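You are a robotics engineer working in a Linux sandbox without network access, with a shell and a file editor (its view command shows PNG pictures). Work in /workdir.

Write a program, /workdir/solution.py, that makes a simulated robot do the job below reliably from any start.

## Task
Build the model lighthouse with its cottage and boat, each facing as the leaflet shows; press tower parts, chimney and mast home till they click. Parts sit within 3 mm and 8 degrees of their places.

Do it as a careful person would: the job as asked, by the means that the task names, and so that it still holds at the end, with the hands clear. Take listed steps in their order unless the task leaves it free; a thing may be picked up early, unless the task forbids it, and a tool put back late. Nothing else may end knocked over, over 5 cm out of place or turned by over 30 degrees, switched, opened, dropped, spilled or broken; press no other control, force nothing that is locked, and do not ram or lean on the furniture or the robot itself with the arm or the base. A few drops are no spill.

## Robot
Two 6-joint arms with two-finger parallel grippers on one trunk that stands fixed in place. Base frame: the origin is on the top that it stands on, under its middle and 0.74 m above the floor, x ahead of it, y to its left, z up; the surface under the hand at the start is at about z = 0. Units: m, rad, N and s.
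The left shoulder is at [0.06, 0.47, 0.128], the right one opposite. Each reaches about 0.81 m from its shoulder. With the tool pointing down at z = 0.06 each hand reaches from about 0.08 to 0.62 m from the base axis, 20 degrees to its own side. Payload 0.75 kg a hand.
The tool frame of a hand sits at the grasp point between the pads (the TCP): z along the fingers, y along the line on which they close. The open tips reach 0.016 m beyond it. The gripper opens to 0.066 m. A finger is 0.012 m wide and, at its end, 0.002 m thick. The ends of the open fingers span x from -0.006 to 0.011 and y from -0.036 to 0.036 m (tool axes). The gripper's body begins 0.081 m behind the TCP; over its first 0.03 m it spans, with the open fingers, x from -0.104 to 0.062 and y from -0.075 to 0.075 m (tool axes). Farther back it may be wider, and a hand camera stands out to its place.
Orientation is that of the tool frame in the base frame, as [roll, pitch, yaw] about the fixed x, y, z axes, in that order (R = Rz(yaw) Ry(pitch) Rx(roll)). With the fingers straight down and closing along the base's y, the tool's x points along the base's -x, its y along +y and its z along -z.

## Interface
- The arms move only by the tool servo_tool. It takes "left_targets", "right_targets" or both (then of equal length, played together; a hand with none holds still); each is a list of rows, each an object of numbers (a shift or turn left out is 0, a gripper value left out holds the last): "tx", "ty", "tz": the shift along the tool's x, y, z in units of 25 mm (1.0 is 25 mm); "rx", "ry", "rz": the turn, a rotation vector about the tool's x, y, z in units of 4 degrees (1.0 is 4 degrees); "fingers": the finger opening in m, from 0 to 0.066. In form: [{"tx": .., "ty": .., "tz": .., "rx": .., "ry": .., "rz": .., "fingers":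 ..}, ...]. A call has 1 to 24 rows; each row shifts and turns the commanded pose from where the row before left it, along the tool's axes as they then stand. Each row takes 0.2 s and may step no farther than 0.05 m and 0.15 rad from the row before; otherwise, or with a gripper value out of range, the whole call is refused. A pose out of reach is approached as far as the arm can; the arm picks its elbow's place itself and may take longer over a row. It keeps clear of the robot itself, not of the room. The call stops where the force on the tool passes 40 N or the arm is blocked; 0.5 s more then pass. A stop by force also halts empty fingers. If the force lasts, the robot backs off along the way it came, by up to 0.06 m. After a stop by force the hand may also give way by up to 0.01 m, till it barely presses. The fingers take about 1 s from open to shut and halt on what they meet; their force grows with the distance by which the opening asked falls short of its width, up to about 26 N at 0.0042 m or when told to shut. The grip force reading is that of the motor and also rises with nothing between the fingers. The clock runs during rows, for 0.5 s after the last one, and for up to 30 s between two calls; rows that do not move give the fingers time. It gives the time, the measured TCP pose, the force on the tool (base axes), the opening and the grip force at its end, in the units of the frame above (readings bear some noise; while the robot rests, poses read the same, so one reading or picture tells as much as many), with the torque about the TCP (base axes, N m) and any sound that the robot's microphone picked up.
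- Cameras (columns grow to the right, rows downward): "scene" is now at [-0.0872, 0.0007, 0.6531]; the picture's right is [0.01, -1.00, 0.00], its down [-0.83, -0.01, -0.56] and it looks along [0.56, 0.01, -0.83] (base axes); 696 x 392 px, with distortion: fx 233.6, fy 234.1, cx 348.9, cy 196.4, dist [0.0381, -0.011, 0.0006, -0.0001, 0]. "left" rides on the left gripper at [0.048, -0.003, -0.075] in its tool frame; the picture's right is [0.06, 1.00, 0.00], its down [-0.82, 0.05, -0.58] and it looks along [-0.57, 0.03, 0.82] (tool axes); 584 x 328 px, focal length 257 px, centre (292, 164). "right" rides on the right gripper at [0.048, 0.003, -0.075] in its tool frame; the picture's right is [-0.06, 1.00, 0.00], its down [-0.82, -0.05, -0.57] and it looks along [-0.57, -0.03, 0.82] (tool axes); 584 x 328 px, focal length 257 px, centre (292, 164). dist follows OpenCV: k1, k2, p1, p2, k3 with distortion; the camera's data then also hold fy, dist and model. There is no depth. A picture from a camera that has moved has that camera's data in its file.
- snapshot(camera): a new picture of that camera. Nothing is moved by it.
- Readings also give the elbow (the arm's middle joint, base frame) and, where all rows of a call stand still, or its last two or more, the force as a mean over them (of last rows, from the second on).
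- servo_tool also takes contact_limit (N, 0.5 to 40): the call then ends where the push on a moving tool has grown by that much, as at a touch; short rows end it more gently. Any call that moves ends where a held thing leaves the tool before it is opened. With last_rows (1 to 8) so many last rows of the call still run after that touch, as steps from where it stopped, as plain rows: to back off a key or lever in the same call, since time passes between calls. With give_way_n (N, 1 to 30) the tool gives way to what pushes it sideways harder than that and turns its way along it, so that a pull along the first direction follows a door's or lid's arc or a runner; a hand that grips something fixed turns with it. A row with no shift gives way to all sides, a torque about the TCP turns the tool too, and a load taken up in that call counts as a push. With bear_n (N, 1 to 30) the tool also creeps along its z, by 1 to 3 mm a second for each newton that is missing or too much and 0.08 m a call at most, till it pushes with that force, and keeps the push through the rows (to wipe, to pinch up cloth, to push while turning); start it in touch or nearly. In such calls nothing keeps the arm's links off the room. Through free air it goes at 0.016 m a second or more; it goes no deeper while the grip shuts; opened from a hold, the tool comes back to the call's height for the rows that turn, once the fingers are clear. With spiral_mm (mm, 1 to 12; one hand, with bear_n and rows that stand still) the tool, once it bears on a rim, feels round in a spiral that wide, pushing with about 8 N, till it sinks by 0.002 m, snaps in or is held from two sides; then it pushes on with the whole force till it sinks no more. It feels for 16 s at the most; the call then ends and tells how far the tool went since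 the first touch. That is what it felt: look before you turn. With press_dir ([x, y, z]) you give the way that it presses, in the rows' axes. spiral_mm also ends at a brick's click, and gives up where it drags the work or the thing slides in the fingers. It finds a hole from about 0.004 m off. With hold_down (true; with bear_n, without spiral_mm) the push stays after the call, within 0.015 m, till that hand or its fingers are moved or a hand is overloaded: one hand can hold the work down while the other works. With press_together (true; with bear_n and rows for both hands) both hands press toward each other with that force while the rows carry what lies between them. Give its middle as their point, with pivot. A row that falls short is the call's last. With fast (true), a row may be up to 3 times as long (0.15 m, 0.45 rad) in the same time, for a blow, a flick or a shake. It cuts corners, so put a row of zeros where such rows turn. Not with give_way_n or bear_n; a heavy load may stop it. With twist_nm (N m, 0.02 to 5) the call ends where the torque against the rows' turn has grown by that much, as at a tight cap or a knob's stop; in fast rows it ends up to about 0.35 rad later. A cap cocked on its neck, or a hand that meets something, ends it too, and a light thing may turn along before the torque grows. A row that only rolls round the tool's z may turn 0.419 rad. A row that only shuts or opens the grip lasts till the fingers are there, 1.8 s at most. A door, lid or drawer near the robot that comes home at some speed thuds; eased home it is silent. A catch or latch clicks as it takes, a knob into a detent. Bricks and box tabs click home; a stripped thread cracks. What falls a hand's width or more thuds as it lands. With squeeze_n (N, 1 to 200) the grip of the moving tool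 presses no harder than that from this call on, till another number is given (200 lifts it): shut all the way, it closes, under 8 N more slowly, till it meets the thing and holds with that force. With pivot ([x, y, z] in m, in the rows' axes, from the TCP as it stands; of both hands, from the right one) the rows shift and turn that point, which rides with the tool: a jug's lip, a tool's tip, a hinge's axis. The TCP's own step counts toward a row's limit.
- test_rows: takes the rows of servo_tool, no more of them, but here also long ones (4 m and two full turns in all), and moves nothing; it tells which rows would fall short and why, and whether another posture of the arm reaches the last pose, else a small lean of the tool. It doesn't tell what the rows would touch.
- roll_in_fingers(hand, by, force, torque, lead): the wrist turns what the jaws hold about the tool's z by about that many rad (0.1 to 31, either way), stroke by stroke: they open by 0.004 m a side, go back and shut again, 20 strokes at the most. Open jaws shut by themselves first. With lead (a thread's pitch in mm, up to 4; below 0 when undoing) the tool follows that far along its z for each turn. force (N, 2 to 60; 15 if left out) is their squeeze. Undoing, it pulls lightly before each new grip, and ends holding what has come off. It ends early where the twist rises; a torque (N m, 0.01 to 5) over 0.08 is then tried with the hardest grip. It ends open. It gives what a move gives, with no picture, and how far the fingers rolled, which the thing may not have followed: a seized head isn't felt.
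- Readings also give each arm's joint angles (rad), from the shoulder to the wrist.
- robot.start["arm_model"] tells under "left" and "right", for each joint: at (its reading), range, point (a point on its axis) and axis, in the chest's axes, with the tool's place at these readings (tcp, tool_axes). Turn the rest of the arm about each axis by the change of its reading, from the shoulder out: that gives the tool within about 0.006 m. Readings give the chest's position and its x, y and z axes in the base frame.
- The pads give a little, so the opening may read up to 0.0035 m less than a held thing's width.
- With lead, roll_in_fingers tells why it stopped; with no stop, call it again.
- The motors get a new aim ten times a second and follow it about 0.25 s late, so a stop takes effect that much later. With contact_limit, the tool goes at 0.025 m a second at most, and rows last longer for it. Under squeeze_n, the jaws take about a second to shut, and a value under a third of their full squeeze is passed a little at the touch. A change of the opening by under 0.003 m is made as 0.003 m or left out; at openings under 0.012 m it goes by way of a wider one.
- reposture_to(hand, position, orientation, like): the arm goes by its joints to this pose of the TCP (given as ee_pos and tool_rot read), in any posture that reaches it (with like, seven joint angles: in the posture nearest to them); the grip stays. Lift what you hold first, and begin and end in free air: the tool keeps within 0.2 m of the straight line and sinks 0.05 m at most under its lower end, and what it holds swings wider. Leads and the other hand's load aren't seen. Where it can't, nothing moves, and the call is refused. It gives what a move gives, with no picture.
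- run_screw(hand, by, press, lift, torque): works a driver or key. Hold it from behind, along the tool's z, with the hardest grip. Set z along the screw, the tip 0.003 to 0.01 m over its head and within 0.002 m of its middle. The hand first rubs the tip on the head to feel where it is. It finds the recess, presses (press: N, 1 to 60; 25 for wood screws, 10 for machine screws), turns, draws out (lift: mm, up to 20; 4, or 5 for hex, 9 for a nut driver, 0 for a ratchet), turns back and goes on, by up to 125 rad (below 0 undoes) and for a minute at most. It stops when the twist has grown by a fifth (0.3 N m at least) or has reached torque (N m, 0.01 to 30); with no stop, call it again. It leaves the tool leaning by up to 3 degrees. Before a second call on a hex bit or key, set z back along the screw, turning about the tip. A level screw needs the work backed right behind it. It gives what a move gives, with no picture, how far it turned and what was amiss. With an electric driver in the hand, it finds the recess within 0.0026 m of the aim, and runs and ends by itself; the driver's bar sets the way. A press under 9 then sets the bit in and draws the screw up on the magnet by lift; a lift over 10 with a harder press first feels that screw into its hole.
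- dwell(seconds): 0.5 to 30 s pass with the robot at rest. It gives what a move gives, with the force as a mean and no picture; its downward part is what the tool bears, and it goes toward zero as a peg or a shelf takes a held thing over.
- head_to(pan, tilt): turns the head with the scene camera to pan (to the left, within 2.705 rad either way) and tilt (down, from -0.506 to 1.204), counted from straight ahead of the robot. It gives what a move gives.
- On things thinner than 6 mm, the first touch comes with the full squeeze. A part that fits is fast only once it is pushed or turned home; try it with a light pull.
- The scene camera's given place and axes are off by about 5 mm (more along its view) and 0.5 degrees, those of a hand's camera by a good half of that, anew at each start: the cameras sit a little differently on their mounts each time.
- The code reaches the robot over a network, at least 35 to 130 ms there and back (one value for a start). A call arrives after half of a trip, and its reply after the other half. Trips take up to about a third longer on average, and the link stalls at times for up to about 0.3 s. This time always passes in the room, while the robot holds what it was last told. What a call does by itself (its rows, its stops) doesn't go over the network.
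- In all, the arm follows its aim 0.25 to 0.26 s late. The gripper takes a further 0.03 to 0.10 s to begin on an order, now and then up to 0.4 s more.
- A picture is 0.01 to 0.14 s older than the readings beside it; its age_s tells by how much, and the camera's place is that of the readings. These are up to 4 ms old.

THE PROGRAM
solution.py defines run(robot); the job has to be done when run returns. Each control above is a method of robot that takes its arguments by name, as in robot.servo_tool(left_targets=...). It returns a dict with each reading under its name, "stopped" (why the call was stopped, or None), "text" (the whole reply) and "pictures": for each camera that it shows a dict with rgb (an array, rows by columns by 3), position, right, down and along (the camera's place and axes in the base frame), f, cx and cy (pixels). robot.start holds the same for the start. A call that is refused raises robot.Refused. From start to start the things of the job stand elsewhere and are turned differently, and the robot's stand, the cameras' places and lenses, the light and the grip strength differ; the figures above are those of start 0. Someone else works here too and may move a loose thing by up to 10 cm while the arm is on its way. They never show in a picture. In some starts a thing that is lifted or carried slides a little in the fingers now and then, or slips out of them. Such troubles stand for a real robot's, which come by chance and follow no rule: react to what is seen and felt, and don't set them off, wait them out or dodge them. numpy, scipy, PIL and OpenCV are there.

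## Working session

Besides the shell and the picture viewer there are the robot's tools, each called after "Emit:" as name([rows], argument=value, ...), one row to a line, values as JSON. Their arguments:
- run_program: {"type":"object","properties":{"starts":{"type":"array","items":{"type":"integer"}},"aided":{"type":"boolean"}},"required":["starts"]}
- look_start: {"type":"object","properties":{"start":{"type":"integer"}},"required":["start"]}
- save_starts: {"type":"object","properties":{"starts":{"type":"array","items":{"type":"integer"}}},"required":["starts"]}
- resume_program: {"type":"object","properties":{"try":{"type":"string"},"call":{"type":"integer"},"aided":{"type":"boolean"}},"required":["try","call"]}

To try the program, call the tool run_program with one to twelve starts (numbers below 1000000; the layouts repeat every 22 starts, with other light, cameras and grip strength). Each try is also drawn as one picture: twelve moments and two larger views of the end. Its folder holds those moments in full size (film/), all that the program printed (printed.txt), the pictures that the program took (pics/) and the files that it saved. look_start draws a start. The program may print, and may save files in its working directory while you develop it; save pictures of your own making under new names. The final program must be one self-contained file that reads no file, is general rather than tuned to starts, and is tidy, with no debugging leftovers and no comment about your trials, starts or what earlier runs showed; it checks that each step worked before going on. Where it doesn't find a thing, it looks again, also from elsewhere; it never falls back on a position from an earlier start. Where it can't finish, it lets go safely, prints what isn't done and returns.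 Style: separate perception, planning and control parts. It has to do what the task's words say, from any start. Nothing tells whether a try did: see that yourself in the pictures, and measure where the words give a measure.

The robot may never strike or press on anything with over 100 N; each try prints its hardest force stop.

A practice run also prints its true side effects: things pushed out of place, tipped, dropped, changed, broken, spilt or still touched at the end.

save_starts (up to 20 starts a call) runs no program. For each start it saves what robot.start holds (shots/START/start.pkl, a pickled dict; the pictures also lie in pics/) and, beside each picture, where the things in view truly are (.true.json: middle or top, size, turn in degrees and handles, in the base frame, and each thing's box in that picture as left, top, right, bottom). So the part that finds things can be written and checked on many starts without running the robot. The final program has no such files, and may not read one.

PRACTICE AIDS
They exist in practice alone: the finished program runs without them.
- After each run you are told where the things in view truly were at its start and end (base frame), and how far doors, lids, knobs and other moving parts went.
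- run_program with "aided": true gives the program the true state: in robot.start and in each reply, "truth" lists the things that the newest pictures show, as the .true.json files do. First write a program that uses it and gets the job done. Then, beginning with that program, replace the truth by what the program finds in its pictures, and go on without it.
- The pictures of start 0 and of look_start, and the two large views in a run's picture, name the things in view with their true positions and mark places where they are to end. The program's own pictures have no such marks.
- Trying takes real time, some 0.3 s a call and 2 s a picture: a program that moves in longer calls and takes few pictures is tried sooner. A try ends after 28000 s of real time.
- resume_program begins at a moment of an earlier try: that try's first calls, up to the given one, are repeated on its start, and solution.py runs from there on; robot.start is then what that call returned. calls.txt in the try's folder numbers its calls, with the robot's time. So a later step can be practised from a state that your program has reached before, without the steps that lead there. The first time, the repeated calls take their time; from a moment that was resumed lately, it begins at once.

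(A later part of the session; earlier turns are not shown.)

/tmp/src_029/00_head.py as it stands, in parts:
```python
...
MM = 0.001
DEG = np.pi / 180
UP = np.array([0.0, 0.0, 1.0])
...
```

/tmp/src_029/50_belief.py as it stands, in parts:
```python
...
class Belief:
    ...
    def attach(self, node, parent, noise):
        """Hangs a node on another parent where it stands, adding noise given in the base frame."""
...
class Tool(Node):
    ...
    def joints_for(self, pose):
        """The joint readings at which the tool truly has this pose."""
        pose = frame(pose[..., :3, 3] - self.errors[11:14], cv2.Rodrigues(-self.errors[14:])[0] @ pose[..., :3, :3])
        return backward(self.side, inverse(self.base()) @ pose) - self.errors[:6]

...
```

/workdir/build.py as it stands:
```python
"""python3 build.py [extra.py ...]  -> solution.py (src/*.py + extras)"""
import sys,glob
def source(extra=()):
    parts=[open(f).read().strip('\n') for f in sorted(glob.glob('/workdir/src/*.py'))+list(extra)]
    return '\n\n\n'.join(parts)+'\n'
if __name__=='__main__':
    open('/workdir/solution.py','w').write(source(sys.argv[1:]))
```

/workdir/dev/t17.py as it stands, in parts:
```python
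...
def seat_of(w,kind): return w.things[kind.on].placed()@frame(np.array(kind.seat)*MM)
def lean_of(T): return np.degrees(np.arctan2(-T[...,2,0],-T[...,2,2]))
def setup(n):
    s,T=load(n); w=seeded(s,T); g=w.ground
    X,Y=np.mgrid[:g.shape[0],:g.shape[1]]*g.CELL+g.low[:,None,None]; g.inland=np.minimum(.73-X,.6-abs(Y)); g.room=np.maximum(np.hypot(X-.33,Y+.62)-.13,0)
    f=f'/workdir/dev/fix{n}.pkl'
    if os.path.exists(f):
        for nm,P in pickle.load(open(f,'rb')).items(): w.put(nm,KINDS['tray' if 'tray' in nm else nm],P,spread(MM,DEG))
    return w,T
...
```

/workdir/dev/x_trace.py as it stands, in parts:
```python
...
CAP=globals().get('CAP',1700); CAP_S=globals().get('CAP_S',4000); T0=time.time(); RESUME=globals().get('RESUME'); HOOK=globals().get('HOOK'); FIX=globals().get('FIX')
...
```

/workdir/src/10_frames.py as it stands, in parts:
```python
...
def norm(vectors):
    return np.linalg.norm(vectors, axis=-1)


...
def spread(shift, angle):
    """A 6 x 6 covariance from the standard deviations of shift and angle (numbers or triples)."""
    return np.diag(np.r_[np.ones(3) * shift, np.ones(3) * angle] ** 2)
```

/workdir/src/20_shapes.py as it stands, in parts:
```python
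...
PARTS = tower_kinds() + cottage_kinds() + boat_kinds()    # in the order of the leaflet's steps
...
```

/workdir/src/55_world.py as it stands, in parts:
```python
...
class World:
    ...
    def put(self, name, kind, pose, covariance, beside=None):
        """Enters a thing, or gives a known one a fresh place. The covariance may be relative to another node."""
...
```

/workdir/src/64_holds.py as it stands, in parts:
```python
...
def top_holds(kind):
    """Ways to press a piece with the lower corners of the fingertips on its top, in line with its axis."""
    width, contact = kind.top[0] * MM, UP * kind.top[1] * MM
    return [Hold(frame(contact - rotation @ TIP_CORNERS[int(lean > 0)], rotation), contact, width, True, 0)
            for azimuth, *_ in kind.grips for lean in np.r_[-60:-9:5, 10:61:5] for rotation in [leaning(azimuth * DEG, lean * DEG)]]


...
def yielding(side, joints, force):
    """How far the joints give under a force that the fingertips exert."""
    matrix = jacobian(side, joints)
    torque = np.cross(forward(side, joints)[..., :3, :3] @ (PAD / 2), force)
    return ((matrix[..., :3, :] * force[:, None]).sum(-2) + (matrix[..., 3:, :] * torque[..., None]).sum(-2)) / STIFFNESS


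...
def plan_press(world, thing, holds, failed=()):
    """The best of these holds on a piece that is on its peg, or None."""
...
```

```bash
cd /workdir/dev && cat t17.py t16.py | head -70; cat > t37.py <<'E'
from t17 import *
for n in map(int,sys.argv[1:]):
    w,T=setup(n); out=[]
    for k in PARTS:
        seat=seat_of(w,k); w.belief.attach(w.put(k.name,k,seat,spread(MM,DEG)),w.things[k.on],spread(0,0))
        if k.clicks:
            m=plan_press(w,w.things[k.name],top_holds(k))
            if m is None: out.append('FAIL'); continue
            P=m.target@m.hold.tool; q=w.tools[m.side].joints_for(P)
            out.append('%s%d/%.0f'%(m.side[0],round(lean_of(P)),norm(yielding(m.side,q,-20*UP))*1e3))
    print(n,' '.join(out),flush=True)
E
time python3 t37.py $(seq 0 21)
```

```text
from pal import *
def seat_of(w,kind): return w.things[kind.on].placed()@frame(np.array(kind.seat)*MM)
def lean_of(T): return np.degrees(np.arctan2(-T[...,2,0],-T[...,2,2]))
def setup(n):
    s,T=load(n); w=seeded(s,T); g=w.ground
    X,Y=np.mgrid[:g.shape[0],:g.shape[1]]*g.CELL+g.low[:,None,None]; g.inland=np.minimum(.73-X,.6-abs(Y)); g.room=np.maximum(np.hypot(X-.33,Y+.62)-.13,0)
    f=f'/workdir/dev/fix{n}.pkl'
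    if os.path.exists(f):
        for nm,P in pickle.load(open(f,'rb')).items(): w.put(nm,KINDS['tray' if 'tray' in nm else nm],P,spread(MM,DEG))
    return w,T
if __name__=='__main__':
  for a in sys.argv[1:]:
    n,name=a.split(':'); w,T=setup(int(n))
    for k in PARTS:
        seat=seat_of(w,k)
        if k.name==name: break
        w.put(k.name,k,seat,spread(MM,DEG))
    th=w.things[name]; H=exact_holds(k)+pinches(k,th.placed()); out=a
    for st in (Station(w,th,H,th.placed()),Station(w,th,H,seat,True)):
        out+='\n   '+('seat' if st.fitting else 'from')+str(st.poses[0][:3,3])
        for ph in range(2):
            for side in SIDES:
                c=st.costs[side]; ok=np.isfinite(c)
                if ok.any(): i=c.argmin(); out+=' %s %s n%d best %.0f lean %d az %d;'%('chk' if ph else 'ik',side[0],ok.sum(),c[i],lean_of(st.tools[i]),np.degrees(heading(st.tools[i]))+180)
            if not ph: st.check()
    print(out)
from t17 import *
def chain(w,k,seat):
    th=w.things[k.name]; out=''
    for i in range(6):
        m=plan_move(w,th); out+='*'*(m.thing is not th)+(m.side[0].upper() if m.hold.exact else m.side[0])+"'"*(m.hold.exact and m.hold.cost>0)
        if i==0: q=w.tools[m.side].joints_for(m.source@m.hold.tool); out='(%d e%.2f)'%(lean_of(m.source@m.hold.tool),q[2])*bool(q[2]<.7)+out
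        if m.final: return out,m
        w.put(m.thing.name,m.thing.kind,m.target,spread(MM,DEG))
    raise Trouble
for n in map(int,sys.argv[1:]):
    w,T=setup(n); out=[]
    for k in PARTS:
        seat=seat_of(w,k)
        if k.name in T and (os.environ.get('ALL') or PARTS.index(k)>8):
            t=time.time()
            try:
                c,m=chain(w,k,seat); q=w.tools[m.side].joints_for(m.target@m.hold.tool)
                out.append('%s %s%d'%(k.name[:4]+k.name[-8:-5]*(' ' in k.name),c,round(lean_of(m.target@m.hold.tool)))+' e%.2f'%q[2]*bool(q[2]<.7)+' r%.1f'%q[3]*bool(abs(q[3])>1)+' %.0fs'%(time.time()-t)*(time.time()-t>9))
            except Trouble as e: out.append(k.name+' FAIL')
        w.belief.attach(w.put(k.name,k,seat,spread(MM,DEG)),w.things[k.on],spread(0,0))
    print(n,' | '.join(out),flush=True)
0 r20/40 r25/42 r30/43 r30/43 r35/44 r40/45 r40/45 r45/46 l25/42 l30/45
1 r20/40 r25/42 r30/43 r30/43 r35/44 r40/45 r40/45 r45/46 l25/41 l25/43
2 r15/38 r15/38 r20/39 r25/40 r30/42 r30/42 r35/43 r40/44 l30/45 l35/47
3 r20/40 r25/41 r25/41 r30/43 r35/44 r35/44 r40/45 r45/47 l25/42 l30/45
4 l25/42 l25/42 l30/44 l35/45 l40/46 l40/46 l45/48 l50/49 r15/38 r-10/31
5 r20/40 r25/42 r30/43 r30/43 r35/44 r40/45 r40/45 r45/46 l25/42 l30/45
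6 r30/44 r30/44 r35/46 r40/47 r45/48 r45/48 r50/50 r50/49 l20/40 l25/42
7 r20/40 r20/40 r25/41 r30/42 r35/44 r35/44 r40/45 r45/46 l20/40 l20/41
8 r35/47 r40/48 r40/48 r45/49 r50/50 r50/50 r55/51 r60/52 r20/40 l15/39
9 r20/41 r25/42 r30/43 r35/44 r35/44 r40/46 r45/47 r45/47 l40/51 r40/49
10 r20/40 r20/40 r25/41 r30/42 r35/44 r35/44 r40/45 r45/46 l30/44 l30/45
11 r20/40 r25/41 r25/41 r30/43 r35/44 r35/44 r40/45 r45/47 l30/44 l30/45
12 r20/40 r25/42 r30/43 r30/43 r35/44 r40/45 r40/45 r45/46 l25/42 l30/45
13 l20/40 l20/40 l25/41 l30/42 l35/43 l35/43 l40/45 l45/46 r45/56 r30/45
14 r20/41 r25/42 r30/43 r30/43 r35/44 r40/46 r45/47 r45/47 l30/44 l30/45
15 r20/41 r25/42 r30/43 r35/45 r40/46 r40/46 r45/47 r45/47 l40/49 l45/51
16 r10/36 r15/37 r20/39 r25/40 r30/41 r30/41 r35/42 r40/44 l30/44 l30/45
17 l25/42 l25/42 l30/43 l35/45 l40/46 l40/46 l45/47 l50/49 r15/38 r-10/31
18 r40/49 l45/50 r45/50 r50/52 r55/53 r55/53 r60/54 r60/54 l25/42 l10/36
19 r20/40 r20/40 r25/41 r30/42 r35/44 r35/44 r40/45 r45/46 l30/44 l35/47
20 l25/42 l30/44 l30/44 l35/45 l40/46 l40/46 l45/47 l50/48 l40/52 r45/51
21 r20/40 r20/40 r25/41 r30/42 r35/44 r35/44 r40/45 r45/46 l20/40 l20/41
real	0m11.608s
user	0m22.176s
sys	0m0.136s
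```

```bash
cd /workdir && ls runs/029_start3/*.pkl | tr '\n' ' '; cat > dev/x9.py <<'E'
RESUME=('029_start3',336); CAP=800; CAP_S=1800
def FIX(job):
    job.pressed=set(); job.world.pops=0
exec(open('/workdir/dev/x_trace.py').read())
E
python3 build.py dev/x9.py
```

```text
runs/029_start3/ck0044.pkl runs/029_start3/ck0113.pkl runs/029_start3/ck0171.pkl runs/029_start3/ck0199.pkl runs/029_start3/ck0267.pkl runs/029_start3/ck0336.pkl runs/029_start3/ck0522.pkl runs/029_start3/ck0581.pkl runs/029_start3/ck0702.pkl runs/029_start3/ck0841.pkl runs/029_start3/ck0864.pkl runs/029_start3/ck1015.pkl runs/029_start3/ck1059.pkl runs/029_start3/log.pkl 
```

Emit:
resume_program(try="029_start3", call=336, aided=true)

```text
start 3: the program ran to its end; ended at 988 s after 465 calls; force stops 0; side effects: none; picture: runs/031_start3/film.png
truly, at the start (base frame, m): model island middle [0.517, -0.013, 0.02], turned 86.0 degrees; model beacon middle [0.638, -0.317, 0.02], turned 88.0 degrees; model cottage middle [0.394, 0.067, 0.018], turned -92.0 degrees; cottage roof middle [0.468, 0.298, 0.023], turned 129.0 degrees; model fishing boat middle [0.548, 0.359, 0.018], turned -2.0 degrees; wheelhouse middle [0.656, 0.313, 0.014], turned -127.0 degrees; tower foot middle [0.446, -0.238, 0.028], turned 73.0 degrees; wide red tower ring middle [0.535, -0.396, 0.026], turned 88.0 degrees; wide white tower ring middle [0.636, -0.239, 0.026], turned 88.0 degrees; narrow red tower ring middle [0.533, -0.311, 0.026], turned 88.0 degrees; narrow white tower ring middle [0.636, -0.395, 0.026], turned 88.0 degrees; tower gallery middle [0.435, -0.393, 0.015], turned 88.0 degrees; lantern glass middle [0.438, -0.313, 0.023], turned 88.0 degrees; lantern dome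 middle [0.541, -0.231, 0.024], turned 88.0 degrees; model chimney middle [0.431, 0.216, 0.011], turned 116.0 degrees; model mast middle [0.639, 0.215, 0.036], turned 89.0 degrees
truly, at the end (base frame, m): model island middle [0.516, -0.014, 0.02], turned 86.0 degrees; model cottage middle [0.394, 0.067, 0.018], turned -92.0 degrees; cottage roof middle [0.468, 0.298, 0.023], turned 129.0 degrees; model fishing boat middle [0.548, 0.359, 0.018], turned -2.0 degrees; wheelhouse middle [0.656, 0.313, 0.014], turned -127.0 degrees; tower foot middle [0.494, -0.079, 0.054], turned 86.0 degrees; wide red tower ring middle [0.494, -0.079, 0.09], turned 125.0 degrees; wide white tower ring middle [0.494, -0.079, 0.124], turned 93.0 degrees; narrow red tower ring middle [0.494, -0.079, 0.158], turned 92.0 degrees; narrow white tower ring middle [0.494, -0.079, 0.192], turned 118.0 degrees; tower gallery middle [0.494, -0.079, 0.215], turned 75.0 degrees; lantern glass middle [0.493, -0.079, 0.239], turned 68.0 degrees; lantern dome middle [0.541, -0.231, 0.024], turned 88.0 degrees; model chimney middle [0.431, 0.216, 0.011], turned 116.0 degrees; model mast middle [0.639, 0.215, 0.036], turned 89.0 degrees; first lighthouse tray middle [0.538, -0.316, 0.007], turned 88.0 degrees
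^^^^^^^^^^^^^^^^^^^^^^^^^^^^^^^^^^
  File "solution.py", line 1990, in follow
    self.send(commands[1:])
    ~~~~~~~~~^^^^^^^^^^^^^^
  File "solution.py", line 1943, in send
    reply = self.robot.servo_tool(**{self.side + "_targets": rows})
  File "<string>", line 15, in call
SystemError: dev cap

calls 801 real 749
```

```bash
cd /workdir && python3 dev/sm.py 031_start3; grep -n "==\|press[0-9]\|lower[0-9]\|lift\|!!" runs/031_start3/log.txt | sed -n 1,110p | cut -c1-150
```

```text
# 031_start3
  336 nwr R30 > 30 x1 p0 
  383 inspect nwr   True [-0.2 -0.5 1.5 | 0.1 -1.0 0.0]
  390 press again nwr  
  390 nwr R35 top x1 p18  snap
  423 inspect nwr   True [0.0 -0.0 0.0 | 0.0 0.0 -0.0] [0.0 -0.0 0.0 | 0.0 0.0 -0.0]
  423 gallery R30 > 29 x1 p0 
  470 inspect gallery   True [-0.5 -0.5 0.9 | -0.2 0.6 0.1]
  476 press again gallery  
  476 gallery R39 top x1 p9  pop snap
  506 inspect gallery   True [0.0 0.5 0.7 | 0.9 -0.8 0.1] [0.0 0.5 0.7 | 0.9 -0.8 0.1] owed 1
  515 press again wrr  
  515 wrr R-65 x0 p30  [-0.0 -0.0 0.0 | -0.0 -0.0 -0.0] owed 1
  557 press again wwr  
  557 wwr R-65 x0 p21  snap [-0.0 0.0 0.0 | -0.0 -0.0 0.0]
  593 beacon R35 > 35 x1 p0 
  644 inspect beacon   True [0.2 0.4 -0.0 | -1.5 0.1 0.1] [0.2 0.4 -0.0 | -1.5 0.1 0.1]
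  653 glass R35 > 35 x1 p0 
  705 inspect glass   beaco@709:.06! True [-0.3 -0.1 1.6 | 0.2 -0.4 -0.0]
  712 press again glass  
  712 glass R40 top x1 p18  pop snap
  748 inspect glass   beaco@752:.11! True [-0.3 -0.1 1.6 | 0.7 0.0 0.0] [-0.3 -0.1 1.6 | 0.7 0.0 0.0] owed 1
  757 press again wrr  
  757 wrr R-65 x0 p30  [-0.0 0.0 0.0 | -0.0 -0.0 0.0] owed 1
  799 press again wwr  
  799 wwr R-65   EXC SystemError: dev cap EXC SystemError: dev cap
1:== 336 pick narrow white ring right exact w36 lean 30 at [ 0.641 -0.399  0.028] q [ 0.08  0.63  1.42  0.24  0.62 -0.4 ]
25:== 361 fit narrow white ring right exact w36 lean 30 at [ 0.5   -0.08   0.193] q [ 0.72  0.48  1.11  0.03  1.06 -0.06]
37:    374 lower0 e[-1.3 -0.8 -5.7] lag 0 -12 -2 1 -11 0 F -10 -9 -4 op 35.8  rel[-1.2 -1.2 10.0] tilt 1.2
38:    375 lower0 e[1.5 1.1 -1.0] lag 0 -2 -8 0 2 0 F -2 -1 2 op 35.6  rel[0.5 0.0 9.0] tilt 0.7
39:    376 lower0 e[-0.1 0.2 -0.3] lag 0 -3 -5 1 0 0 F -3 -3 1 op 35.6  rel[0.3 0.2 8.7] tilt 0.8
40:    377 lower3 e[-0.5 -0.0 -5.9] lag 0 -6 -5 1 -4 1 F -5 -4 -0 op 35.6  rel[-0.2 -0.0 2.8] tilt 1.6
46:== 383 inspect narrow white ring
53:== 390 press again narrow white ring
54:== 390 pick narrow white ring right top w0 lean 35 at [ 0.497 -0.082  0.234] q [ 0.71  0.4   1.13  0.04  1.02 -0.07]
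71:    408 lower0 e[-0.1 0.3 -2.1] lag 4 -1 -14 -1 10 4 F 2 1 6 op 0.0  rel[0.3 -0.2 5.0]
72:    409 lower0 e[0.0 0.0 0.0] lag 5 -1 -14 -1 12 4 F 2 2 7 op 0.0  rel[0.3 -0.2 5.0]
73:    410 lower3 e[-0.3 -0.2 -0.1] lag 5 1 -11 -2 8 3 F 4 3 8 op 0.0  rel[-0.1 -0.4 4.9]
74:    411 press3 e[0.1 0.0 -0.1] lag 0 3 -3 1 7 -1 F -5 -5 4 op 0.0  rel[0.1 -0.4 4.8]
75:    412 press6 e[0.0 0.0 0.0] lag 0 7 0 0 9 -1 F 1 3 11 op 0.0  rel[0.1 -0.4 4.8]
76:    413 press9 e[0.1 -0.0 -0.1] lag 0 11 3 0 12 -1 F 1 2 11 op 0.0  rel[0.2 -0.4 4.7]
77:    414 press12 e[0.1 0.1 -0.2] lag 0 17 4 0 18 -1 F -1 0 13 op 0.0  rel[0.3 -0.3 4.5]
78:    415 press15 e[-0.4 -0.4 -0.0] lag 0 21 10 -2 15 1 F 2 1 17 op 0.0  rel[-0.1 -0.7 4.5]
79:  !! 416  snap
80:    416 press18 e[-0.4 -0.3 -0.8] lag 0 26 12 -3 16 0 F -4 -4 14 op 0.0  rel[-0.6 -1.1 3.6]
82:    417 lift e[-0.8 -0.6 6.9] lag 0 -30 -13 3 4 0 F 7 5 -0 op 0.0  rel[-1.2 -1.6 10.6]
88:== 423 inspect narrow white ring
91:== 423 pick gallery right exact w54 lean 30 at [ 0.439 -0.398  0.028] q [-0.03  0.21  2.15  0.79  0.71 -1.66]
118:== 451 fit gallery right exact w54 lean 29 at [ 0.498 -0.083  0.229] q [ 0.72  0.49  0.97  0.04  1.2  -0.05]
130:    464 lower0 e[-1.2 0.8 -8.5] lag 1 -11 -3 0 -7 3 F -12 -11 -6 op 52.9  rel[-0.2 0.4 5.2] tilt 1.3
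136:== 470 inspect gallery
142:== 476 press again gallery
143:== 476 pick gallery right top w13 lean 39 at [ 0.497 -0.083  0.246] q [ 0.7   0.36  1.17  0.08  0.96 -0.09]
159:  !! 493  pop
161:    494 lower0 e[-0.3 -0.8 -1.4] lag 0 -3 -1 0 0 -1 F -7 -6 1 op 12.9  rel[0.3 -0.3 4.8]
162:    495 lower0 e[0.1 0.1 0.1] lag 0 -1 -2 0 4 -1 F 1 0 7 op 12.9  rel[0.4 -0.1 4.9]
163:    496 lower3 e[0.2 0.1 -0.5] lag 0 2 -3 3 8 -3 F -6 -5 2 op 12.9  rel[0.6 -0.1 4.4]
164:    497 press3 e[-0.5 -0.4 0.2] lag 0 2 1 0 -2 0 F -7 -6 2 op 12.9  rel[0.1 -0.5 4.6]
165:    498 press6 e[0.5 0.5 -0.2] lag 0 7 3 -3 4 1 F 0 0 9 op 12.9  rel[0.6 0.1 4.4]
166:  !! 499  snap
167:    499 press9 e[0.2 0.0 -0.7] lag 0 13 2 -3 12 0 F -1 0 11 op 12.9  rel[0.8 0.1 3.8]
169:    500 lift e[-1.7 -0.9 3.3] lag 0 -37 -6 0 -6 -1 F 4 4 -4 op 12.9  rel[-0.9 -0.8 7.1]
175:== 506 inspect gallery
185:== 515 press again wide red ring
186:== 515 pick wide red ring right exact w50 lean -65 at [ 0.498 -0.084  0.087] q [0.55 0.51 1.75 1.85 0.6  0.98]
209:    541 press3 e[-0.0 -0.0 -0.1] lag 0 2 -1 -8 -3 0 F 1 -1 6 op 49.3  rel[-0.6 -0.6 -0.4] tilt 0.2
210:    542 press6 e[0.0 0.1 0.0] lag 0 7 2 -15 -4 1 F -1 -1 9 op 49.3  rel[-0.6 -0.5 -0.4] tilt 0.2
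211:    543 press9 e[-0.1 -0.1 0.0] lag 0 12 6 -14 -7 -4 F -2 -1 11 op 49.3  rel[-0.7 -0.6 -0.4] tilt 0.3
212:    544 press12 e[-0.0 0.0 0.0] lag 0 16 10 -19 -10 -5 F 1 2 14 op 49.3  rel[-0.7 -0.6 -0.4] tilt 0.3
213:    545 press15 e[-0.0 -0.0 -0.1] lag 0 21 14 -27 -12 -2 F 1 1 17 op 49.3  rel[-0.7 -0.6 -0.5] tilt 0.4
214:    546 press18 e[-0.0 0.0 -0.1] lag 0 26 17 -32 -14 0 F 0 -0 19 op 49.3  rel[-0.6 -0.6 -0.6] tilt 0.5
215:    547 press21 e[-0.1 -0.0 -0.1] lag 0 31 20 -38 -13 1 F 1 1 22 op 49.3  rel[-0.7 -0.7 -0.6] tilt 0.8
216:    548 press24 e[0.0 -0.1 -0.1] lag 0 35 27 -30 -17 -4 F 2 4 22 op 49.3  rel[-0.6 -0.9 -0.7] tilt 1.0
217:    549 press27 e[-0.2 0.3 -1.0] lag -1 40 30 -35 -11 2 F 4 4 23 op 49.3  rel[-0.7 -0.8 -1.7] tilt 1.7
218:    550 press30 e[-0.1 -0.2 -1.0] lag 0 43 36 -30 -15 -6 F 3 6 24 op 49.6  rel[-0.8 -1.0 -2.7] tilt 1.8
227:== 557 press again wide white ring
228:== 557 pick wide white ring right exact w46 lean -65 at [ 0.498 -0.083  0.122] q [0.55 0.44 1.73 1.69 0.57 1.16]
250:    580 press3 e[0.0 0.0 0.0] lag 0 2 -1 -9 -2 0 F -4 -1 5 op 44.2  rel[-0.4 0.0 0.8] tilt 0.3
251:    581 press6 e[-0.1 -0.0 -0.1] lag 0 7 2 -11 -2 -2 F 1 2 10 op 44.2  rel[-0.4 -0.0 0.7] tilt 0.5
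252:    582 press9 e[-0.0 0.0 0.0] lag 0 11 7 -15 -6 -1 F 3 2 12 op 44.2  rel[-0.4 -0.0 0.7] tilt 0.6
253:    583 press12 e[-0.0 0.0 -0.1] lag 0 16 12 -20 -9 -1 F 2 2 12 op 44.2  rel[-0.4 -0.0 0.6] tilt 0.6
254:    584 press15 e[-0.1 -0.0 -0.1] lag 0 21 16 -22 -10 -6 F 2 2 16 op 44.2  rel[-0.5 -0.0 0.5] tilt 0.7
255:    585 press18 e[0.2 0.3 -0.4] lag -1 26 20 -28 -4 -5 F 2 2 17 op 44.2  rel[-0.2 0.2 0.2] tilt 1.0
256:  !! 586  snap
257:    586 press21 e[-0.5 -0.3 -1.6] lag 0 29 23 -30 -8 -4 F 5 8 16 op 44.2  rel[-0.7 -0.2 -1.5] tilt 1.2
266:== 593 pick beacon right exact w15 lean 35 at [ 0.638 -0.324  0.036] q [ 0.15  0.65  1.38  0.52  0.67 -0.87]
293:== 622 fit beacon right exact w15 lean 35 at [ 0.494 -0.085  0.248] q [ 0.71  0.4   1.08  0.06  1.08 -0.1 ]
305:    635 lower0 e[1.3 -2.5 -4.2] lag 0 -2 -13 2 4 0 F 1 2 5 op 13.7  rel[0.7 -0.9 8.2] tilt 0.5
306:    636 lower0 e[-0.0 -0.2 -0.7] lag 1 -3 -12 1 3 3 F -7 -4 -2 op 13.7  rel[0.7 -1.1 7.4] tilt 0.6
307:    637 lower0 e[-0.0 0.6 -2.6] lag 1 -5 -14 2 4 2 F -7 -8 -4 op 13.7  rel[0.6 -0.6 4.8] tilt 0.9
308:    638 lower0 e[-0.5 0.1 -1.9] lag 1 -5 -12 0 -1 5 F -8 -7 -4 op 13.7  rel[-0.1 -0.6 2.9] tilt 1.3
314:== 644 inspect beacon
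324:== 653 pick glass right exact w31 lean 35 at [ 0.443 -0.316  0.034] q [ 0.14  0.25  2.08  0.9   0.73 -1.74]
348:== 679 fit glass right exact w31 lean 35 at [ 0.5   -0.08   0.248] q [ 0.71  0.43  1.02  0.07  1.11 -0.09]
364:    696 lower0 e[0.6 -0.3 -5.0] lag -1 -1 -15 4 9 -4 F 3 4 6 op 29.1  rel[0.0 0.3 8.6] tilt 0.4
365:    697 lower0 e[0.0 0.0 0.0] lag -1 -1 -15 4 9 -4 F -0 -0 4 op 29.1  rel[0.0 0.3 8.6] tilt 0.4
366:    698 lower3 e[-0.0 -0.4 -0.3] lag 0 1 -13 0 5 -3 F -10 -9 -2 op 29.1  rel[-0.1 -0.0 8.3] tilt 0.7
367:    699 lower6 e[0.2 -0.2 -5.7] lag 0 0 -10 0 2 -3 F -4 -3 2 op 29.1  rel[-0.1 -0.5 2.6] tilt 1.4
373:== 705 inspect glass
380:== 712 press again glass
381:== 712 pick glass right top w26 lean 40 at [ 0.496 -0.083  0.276] q [ 0.7   0.35  1.1   0.08  1.02 -0.1 ]
398:    730 lower0 e[0.2 -0.0 -1.6] lag -2 0 -7 1 6 -1 F -6 -5 1 op 24.9  rel[-0.5 1.4 3.1]
399:    731 lower0 e[0.1 -0.3 -0.0] lag -1 -3 -5 -1 4 0 F 0 2 6 op 24.9  rel[-0.4 1.1 3.1]
400:    732 lower3 e[0.2 0.1 0.0] lag -2 3 -6 -2 10 1 F -5 -5 2 op 24.9  rel[-0.2 1.3 3.1]
401:    733 press3 e[0.5 0.3 0.1] lag 0 0 4 0 0 -3 F 4 3 11 op 24.9  rel[0.3 1.5 3.2]
402:    734 press6 e[0.1 0.3 -0.3] lag -1 8 5 3 8 -4 F 1 0 11 op 24.9  rel[0.4 1.8 2.9]
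403:    735 press9 e[-0.5 -0.4 -0.1] lag -1 12 9 0 9 -2 F -4 -4 9 op 24.9  rel[-0.1 1.4 2.8]
404:    736 press12 e[-0.4 -0.2 -0.2] lag -2 17 12 2 10 -5 F -4 -5 9 op 24.9  rel[-0.5 1.2 2.6]
405:  !! 737  pop
406:    737 press15 e[2.1 -2.9 -5.0] lag 3 18 9 2 13 9 F 5 3 18 op 24.9  rel[1.6 -1.9 -2.4]
407:  !! 738  snap
408:    738 press15 e[-0.4 -0.1 -0.1] lag 7 21 10 2 14 15 F -4 -4 13 op 25.2  rel[1.2 -2.0 -2.5]
409:    739 press15 e[-0.1 0.0 0.0] lag 10 21 9 3 11 15 F -5 -5 13 op 25.2  rel[1.1 -2.0 -2.5]
410:    740 press15 e[-0.2 0.4 0.1] lag 12 21 10 5 6 14 F -5 -6 12 op 25.2  rel[0.9 -1.6 -2.4]
411:    741 press18 e[-0.8 2.3 -1.7] lag 10 24 11 8 11 9 F 1 -1 16 op 25.2  rel[0.1 0.7 -4.1]
413:    742 lift e[-6.6 4.9 4.8] lag 1 -33 -15 0 -4 0 F 2 1 -5 op 24.9  rel[-6.6 5.8 0.6]
419:== 748 inspect glass
429:== 757 press again wide red ring
430:== 757 pick wide red ring right exact w50 lean -65 at [ 0.498 -0.084  0.087] q [0.54 0.51 1.75 1.82 0.61 1.  ]
453:    783 press3 e[0.0 -0.0 -0.0] lag 0 2 -1 -10 -2 0 F -2 -1 6 op 49.3  rel[-0.6 -0.7 -0.5] tilt 0.0
454:    784 press6 e[0.0 -0.0 0.0] lag 0 7 2 -12 -2 -3 F 0 0 10 op 49.3  rel[-0.6 -0.7 -0.5] tilt 0.1
455:    785 press9 e[-0.0 0.0 -0.0] lag 0 11 4 -25 -5 1 F -1 -1 13 op 49.3  rel[-0.6 -0.7 -0.5] tilt 0.0
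456:    786 press12 e[0.0 0.0 -0.1] lag 0 15 11 -19 -11 -8 F 1 1 13 op 49.3  rel[-0.6 -0.7 -0.6] tilt 0.1
457:    787 press15 e[0.0 -0.0 -0.0] lag 0 22 13 -30 -11 -5 F -0 -1 19 op 49.3  rel[-0.6 -0.7 -0.6] tilt 0.1
458:    788 press18 e[-0.1 0.0 0.0] lag 0 26 20 -21 -14 -17 F 1 2 18 op 49.3  rel[-0.7 -0.8 -0.6] tilt 0.3
459:    789 press21 e[-0.0 0.0 -0.0] lag 0 30 23 -31 -16 -14 F 4 4 21 op 49.3  rel[-0.7 -0.8 -0.6] tilt 0.3
460:    790 press24 e[0.0 -0.0 0.0] lag 0 36 26 -37 -16 -14 F 2 2 23 op 49.3  rel[-0.7 -0.8 -0.6] tilt 0.3
461:    791 press27 e[0.0 -0.0 -0.1] lag 0 40 30 -42 -17 -14 F 4 1 27 op 49.3  rel[-0.7 -0.9 -0.7] tilt 0.4
462:    792 press30 e[-0.1 -0.0 -0.0] lag 0 45 33 -49 -19 -13 F 0 4 27 op 49.3  rel[-0.8 -0.9 -0.7] tilt 0.5
471:== 799 press again wide white ring
472:== 799 pick wide white ring right exact w46 lean -65 at [ 0.498 -0.083  0.121] q [0.55 0.44 1.73 1.69 0.57 1.16]
```

```bash
cd /workdir && sed -n 54,72p runs/031_start3/log.txt | cut -c1-150; sed -n 143,161p runs/031_start3/log.txt | cut -c1-150;  sed -n 381,398p runs/031_start3/log.txt | cut -c1-150; python3 - <<'E'
import cv2,numpy as np,glob
f=sorted(glob.glob('/workdir/runs/031_start3/v*.jpg')); print([x[-8:-4] for x in f])
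ims=[cv2.imread('/workdir/runs/031_start3/v%04d.jpg'%n) for n in (406,494-0,728) if glob.glob('/workdir/runs/031_start3/v%04d.jpg'%n)]
E
```

```text
== 390 pick narrow white ring right top w0 lean 35 at [ 0.497 -0.082  0.234] q [ 0.71  0.4   1.13  0.04  1.02 -0.07]
    391 grip e[-0.8 -0.7 -0.3] lag 1 -8 -11 -6 1 1 F -2 -2 -0 op 15.7 
    393 travel e[-0.3 0.9 -1.5] lag -2 -31 -3 1 -4 -2 F 14 13 9 op 15.7 
  look 394 r nwr 0.81  err[-0.6 -1.5 -0.3] tilt 0/1
    395 creep e[-0.4 -1.0 1.8] lag 0 -3 -5 2 -3 0 F 1 2 5 op 15.7 
    396 creep e[0.4 -0.9 1.5] lag 1 -4 -1 -1 -6 2 F 1 1 5 op 15.7 
  look 397 r nwr 0.68  err[-0.6 -1.5 -0.3] tilt 0/1
    398 creep e[0.3 -1.6 -0.7] lag 2 0 -14 0 3 2 F 2 1 5 op 15.7 
    399 creep e[1.0 -1.2 -0.1] lag 4 2 -18 0 8 2 F 1 0 5 op 15.7  rel[-0.7 -2.9 29.8]
    400 creep e[0.2 -0.1 -1.5] lag 4 -1 -15 -2 4 4 F -5 -5 -1 op 15.7  rel[0.2 -0.1 20.1]
  look 401 r nwr 0.62  err[-0.6 -1.5 -0.3] tilt 0/0
    402 creep e[0.6 0.3 2.6] lag 3 -26 0 0 -5 0 F 8 6 4 op 15.7  rel[0.6 0.3 19.9]
    403 creep e[0.3 -0.1 -2.6] lag 3 -31 -1 0 -7 0 F 12 11 4 op 15.7  rel[0.3 -0.2 10.5]
    404 creep e[0.4 0.2 -1.8] lag 3 -35 3 2 -12 -2 F 13 10 4 op 15.7  rel[0.3 0.2 7.0]
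    405 creep e[-0.8 0.8 -0.7] lag 3 -30 -6 -4 -1 5 F 14 11 4 op 15.7  rel[-0.7 0.9 3.9]
  look 406 r nwr 0.62  err[-0.6 -1.5 -0.3] tilt 0/0
    407 grip e[0.1 -0.3 2.4] lag 5 -25 -7 -5 0 6 F 10 8 3 op 0.0  rel[0.4 -0.5 7.1]
    408 lower0 e[-0.1 0.3 -2.1] lag 4 -1 -14 -1 10 4 F 2 1 6 op 0.0  rel[0.3 -0.2 5.0]
    409 lower0 e[0.0 0.0 0.0] lag 5 -1 -14 -1 12 4 F 2 2 7 op 0.0  rel[0.3 -0.2 5.0]
== 476 pick gallery right top w13 lean 39 at [ 0.497 -0.083  0.246] q [ 0.7   0.36  1.17  0.08  0.96 -0.09]
    477 grip e[-1.3 0.5 -2.1] lag 0 -30 -8 -4 -3 -1 F 1 2 -5 op 29.1 
    479 travel e[0.5 1.1 0.2] lag -4 -32 -9 8 -3 -8 F 9 8 3 op 29.1 
  look 480 r galle 0.67  err[2.1 0.7 -0.8] tilt 0/1
    481 creep e[-0.2 -0.1 5.5] lag 0 -3 -5 -4 -3 2 F 1 2 4 op 29.1 
    482 creep e[1.5 -0.1 1.1] lag 3 -6 -3 -9 0 8 F 0 0 4 op 29.1 
  look 483 r galle 0.65  err[1.2 0.1 -0.8] tilt 0/1
    484 creep e[1.9 -0.8 -0.8] lag 3 -30 4 0 -9 3 F 11 10 6 op 29.1 
    485 creep e[0.4 -1.4 0.4] lag 3 -26 1 1 -10 4 F 9 7 5 op 29.1  rel[-1.4 -3.3 29.5]
    486 creep e[-0.2 0.3 0.1] lag 2 -6 -2 0 -3 1 F 0 1 4 op 29.1  rel[-0.2 0.3 21.1]
  look 487 r galle 0.75  err[0.9 -0.3 -0.7] tilt 0/0
    488 creep e[-0.1 2.2 -4.3] lag 0 -33 5 -3 -9 4 F 13 11 4 op 29.1  rel[-0.1 2.2 12.5]
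    489 creep e[0.1 1.1 -4.2] lag 0 -34 -2 -1 -1 2 F 13 12 4 op 29.1  rel[0.0 1.1 8.3]
    490 creep e[-0.7 0.4 -1.9] lag 0 -34 -1 -1 -5 0 F 14 12 4 op 29.1  rel[-0.8 0.4 6.3]
    491 creep e[-0.4 0.4 -1.2] lag 0 -33 -4 -2 -2 -1 F 13 10 4 op 29.1  rel[-0.4 0.4 2.8]
  look 492 r nwr 0.86 galle 0.64  err[0.3 -0.8 -0.8] tilt 0/0
  !! 493  pop
    493 grip e[0.1 0.4 3.0] lag -1 -29 -1 1 0 -5 F 9 8 3 op 12.9  rel[0.6 0.6 6.2]
    494 lower0 e[-0.3 -0.8 -1.4] lag 0 -3 -1 0 0 -1 F -7 -6 1 op 12.9  rel[0.3 -0.3 4.8]
== 712 pick glass right top w26 lean 40 at [ 0.496 -0.083  0.276] q [ 0.7   0.35  1.1   0.08  1.02 -0.1 ]
    713 grip e[-0.8 -1.0 -0.1] lag 2 -8 -9 -8 -1 5 F -2 -3 0 op 42.0 
    715 travel e[0.3 0.2 2.1] lag 0 -30 -8 2 -5 0 F 11 8 4 op 42.0 
  look 716 r   err[-1.0 -0.8 -0.2] tilt 0/1
    717 creep e[0.4 -0.5 3.5] lag 0 -27 -7 2 -1 1 F 14 13 10 op 42.0 
    718 creep e[-0.0 -1.0 2.7] lag 1 -7 0 -1 -10 2 F -3 -3 1 op 42.0 
  look 719 r glass 0.77  err[-1.0 -0.8 -0.2] tilt 0/1
    720 creep e[1.2 -0.6 3.6] lag 4 -9 6 -2 -9 2 F 2 1 4 op 42.0 
    721 creep e[0.0 -0.1 -2.2] lag 4 -5 -9 -5 1 2 F -5 -5 -3 op 42.0  rel[-1.9 -2.0 27.5]
    722 creep e[0.6 0.1 1.7] lag 5 -8 1 -8 -5 2 F 2 1 4 op 42.0  rel[0.6 0.2 23.3]
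  look 723 r glass 0.61  err[-1.0 -0.8 -0.1] tilt 0/1
    724 creep e[0.3 0.4 -1.9] lag 1 -28 3 3 -8 -1 F 10 9 7 op 42.0  rel[0.3 0.3 15.5]
    725 creep e[1.1 0.6 -3.7] lag 0 -33 2 6 -5 -1 F 13 11 6 op 42.0  rel[1.1 0.5 9.4]
    726 creep e[0.1 0.5 -3.4] lag 0 -33 -2 9 -2 -6 F 13 11 7 op 42.0  rel[0.1 0.4 5.5]
    727 creep e[-0.5 0.5 0.0] lag -1 -34 2 9 -8 -7 F 13 12 7 op 42.0  rel[-0.5 0.5 4.6]
  look 728 r galle 0.75 glass 0.61  err[-1.0 -0.9 -0.1] tilt 0/0
    729 grip e[-1.0 1.3 0.0] lag 1 -33 0 -4 -5 2 F 14 12 6 op 24.9  rel[-0.7 1.5 4.7]
    730 lower0 e[0.2 -0.0 -1.6] lag -2 0 -7 1 6 -1 F -6 -5 1 op 24.9  rel[-0.5 1.4 3.1]
['0340', '0343', '0347', '0352', '0361', '0364', '0369', '0373', '0387', '0390', '0394', '0397', '0401', '0406', '0427', '0430', '0434', '0439', '0451', '0454', '0459', '0463', '0473', '0476', '0480', '0483', '0487', '0492', '0510', '0515', '0522', '0525', '0529', '0534', '0561', '0564', '0568', '0573', '0598', '0601', '0605', '0610', '0622', '0625', '0630', '0634', '0648', '0653', '0659', '0662', '0666', '0671', '0679', '0682', '0687', '0695', '0709', '0712', '0716', '0719', '0723', '0728', '0752', '0757', '0764', '0767', '0771', '0776']
```

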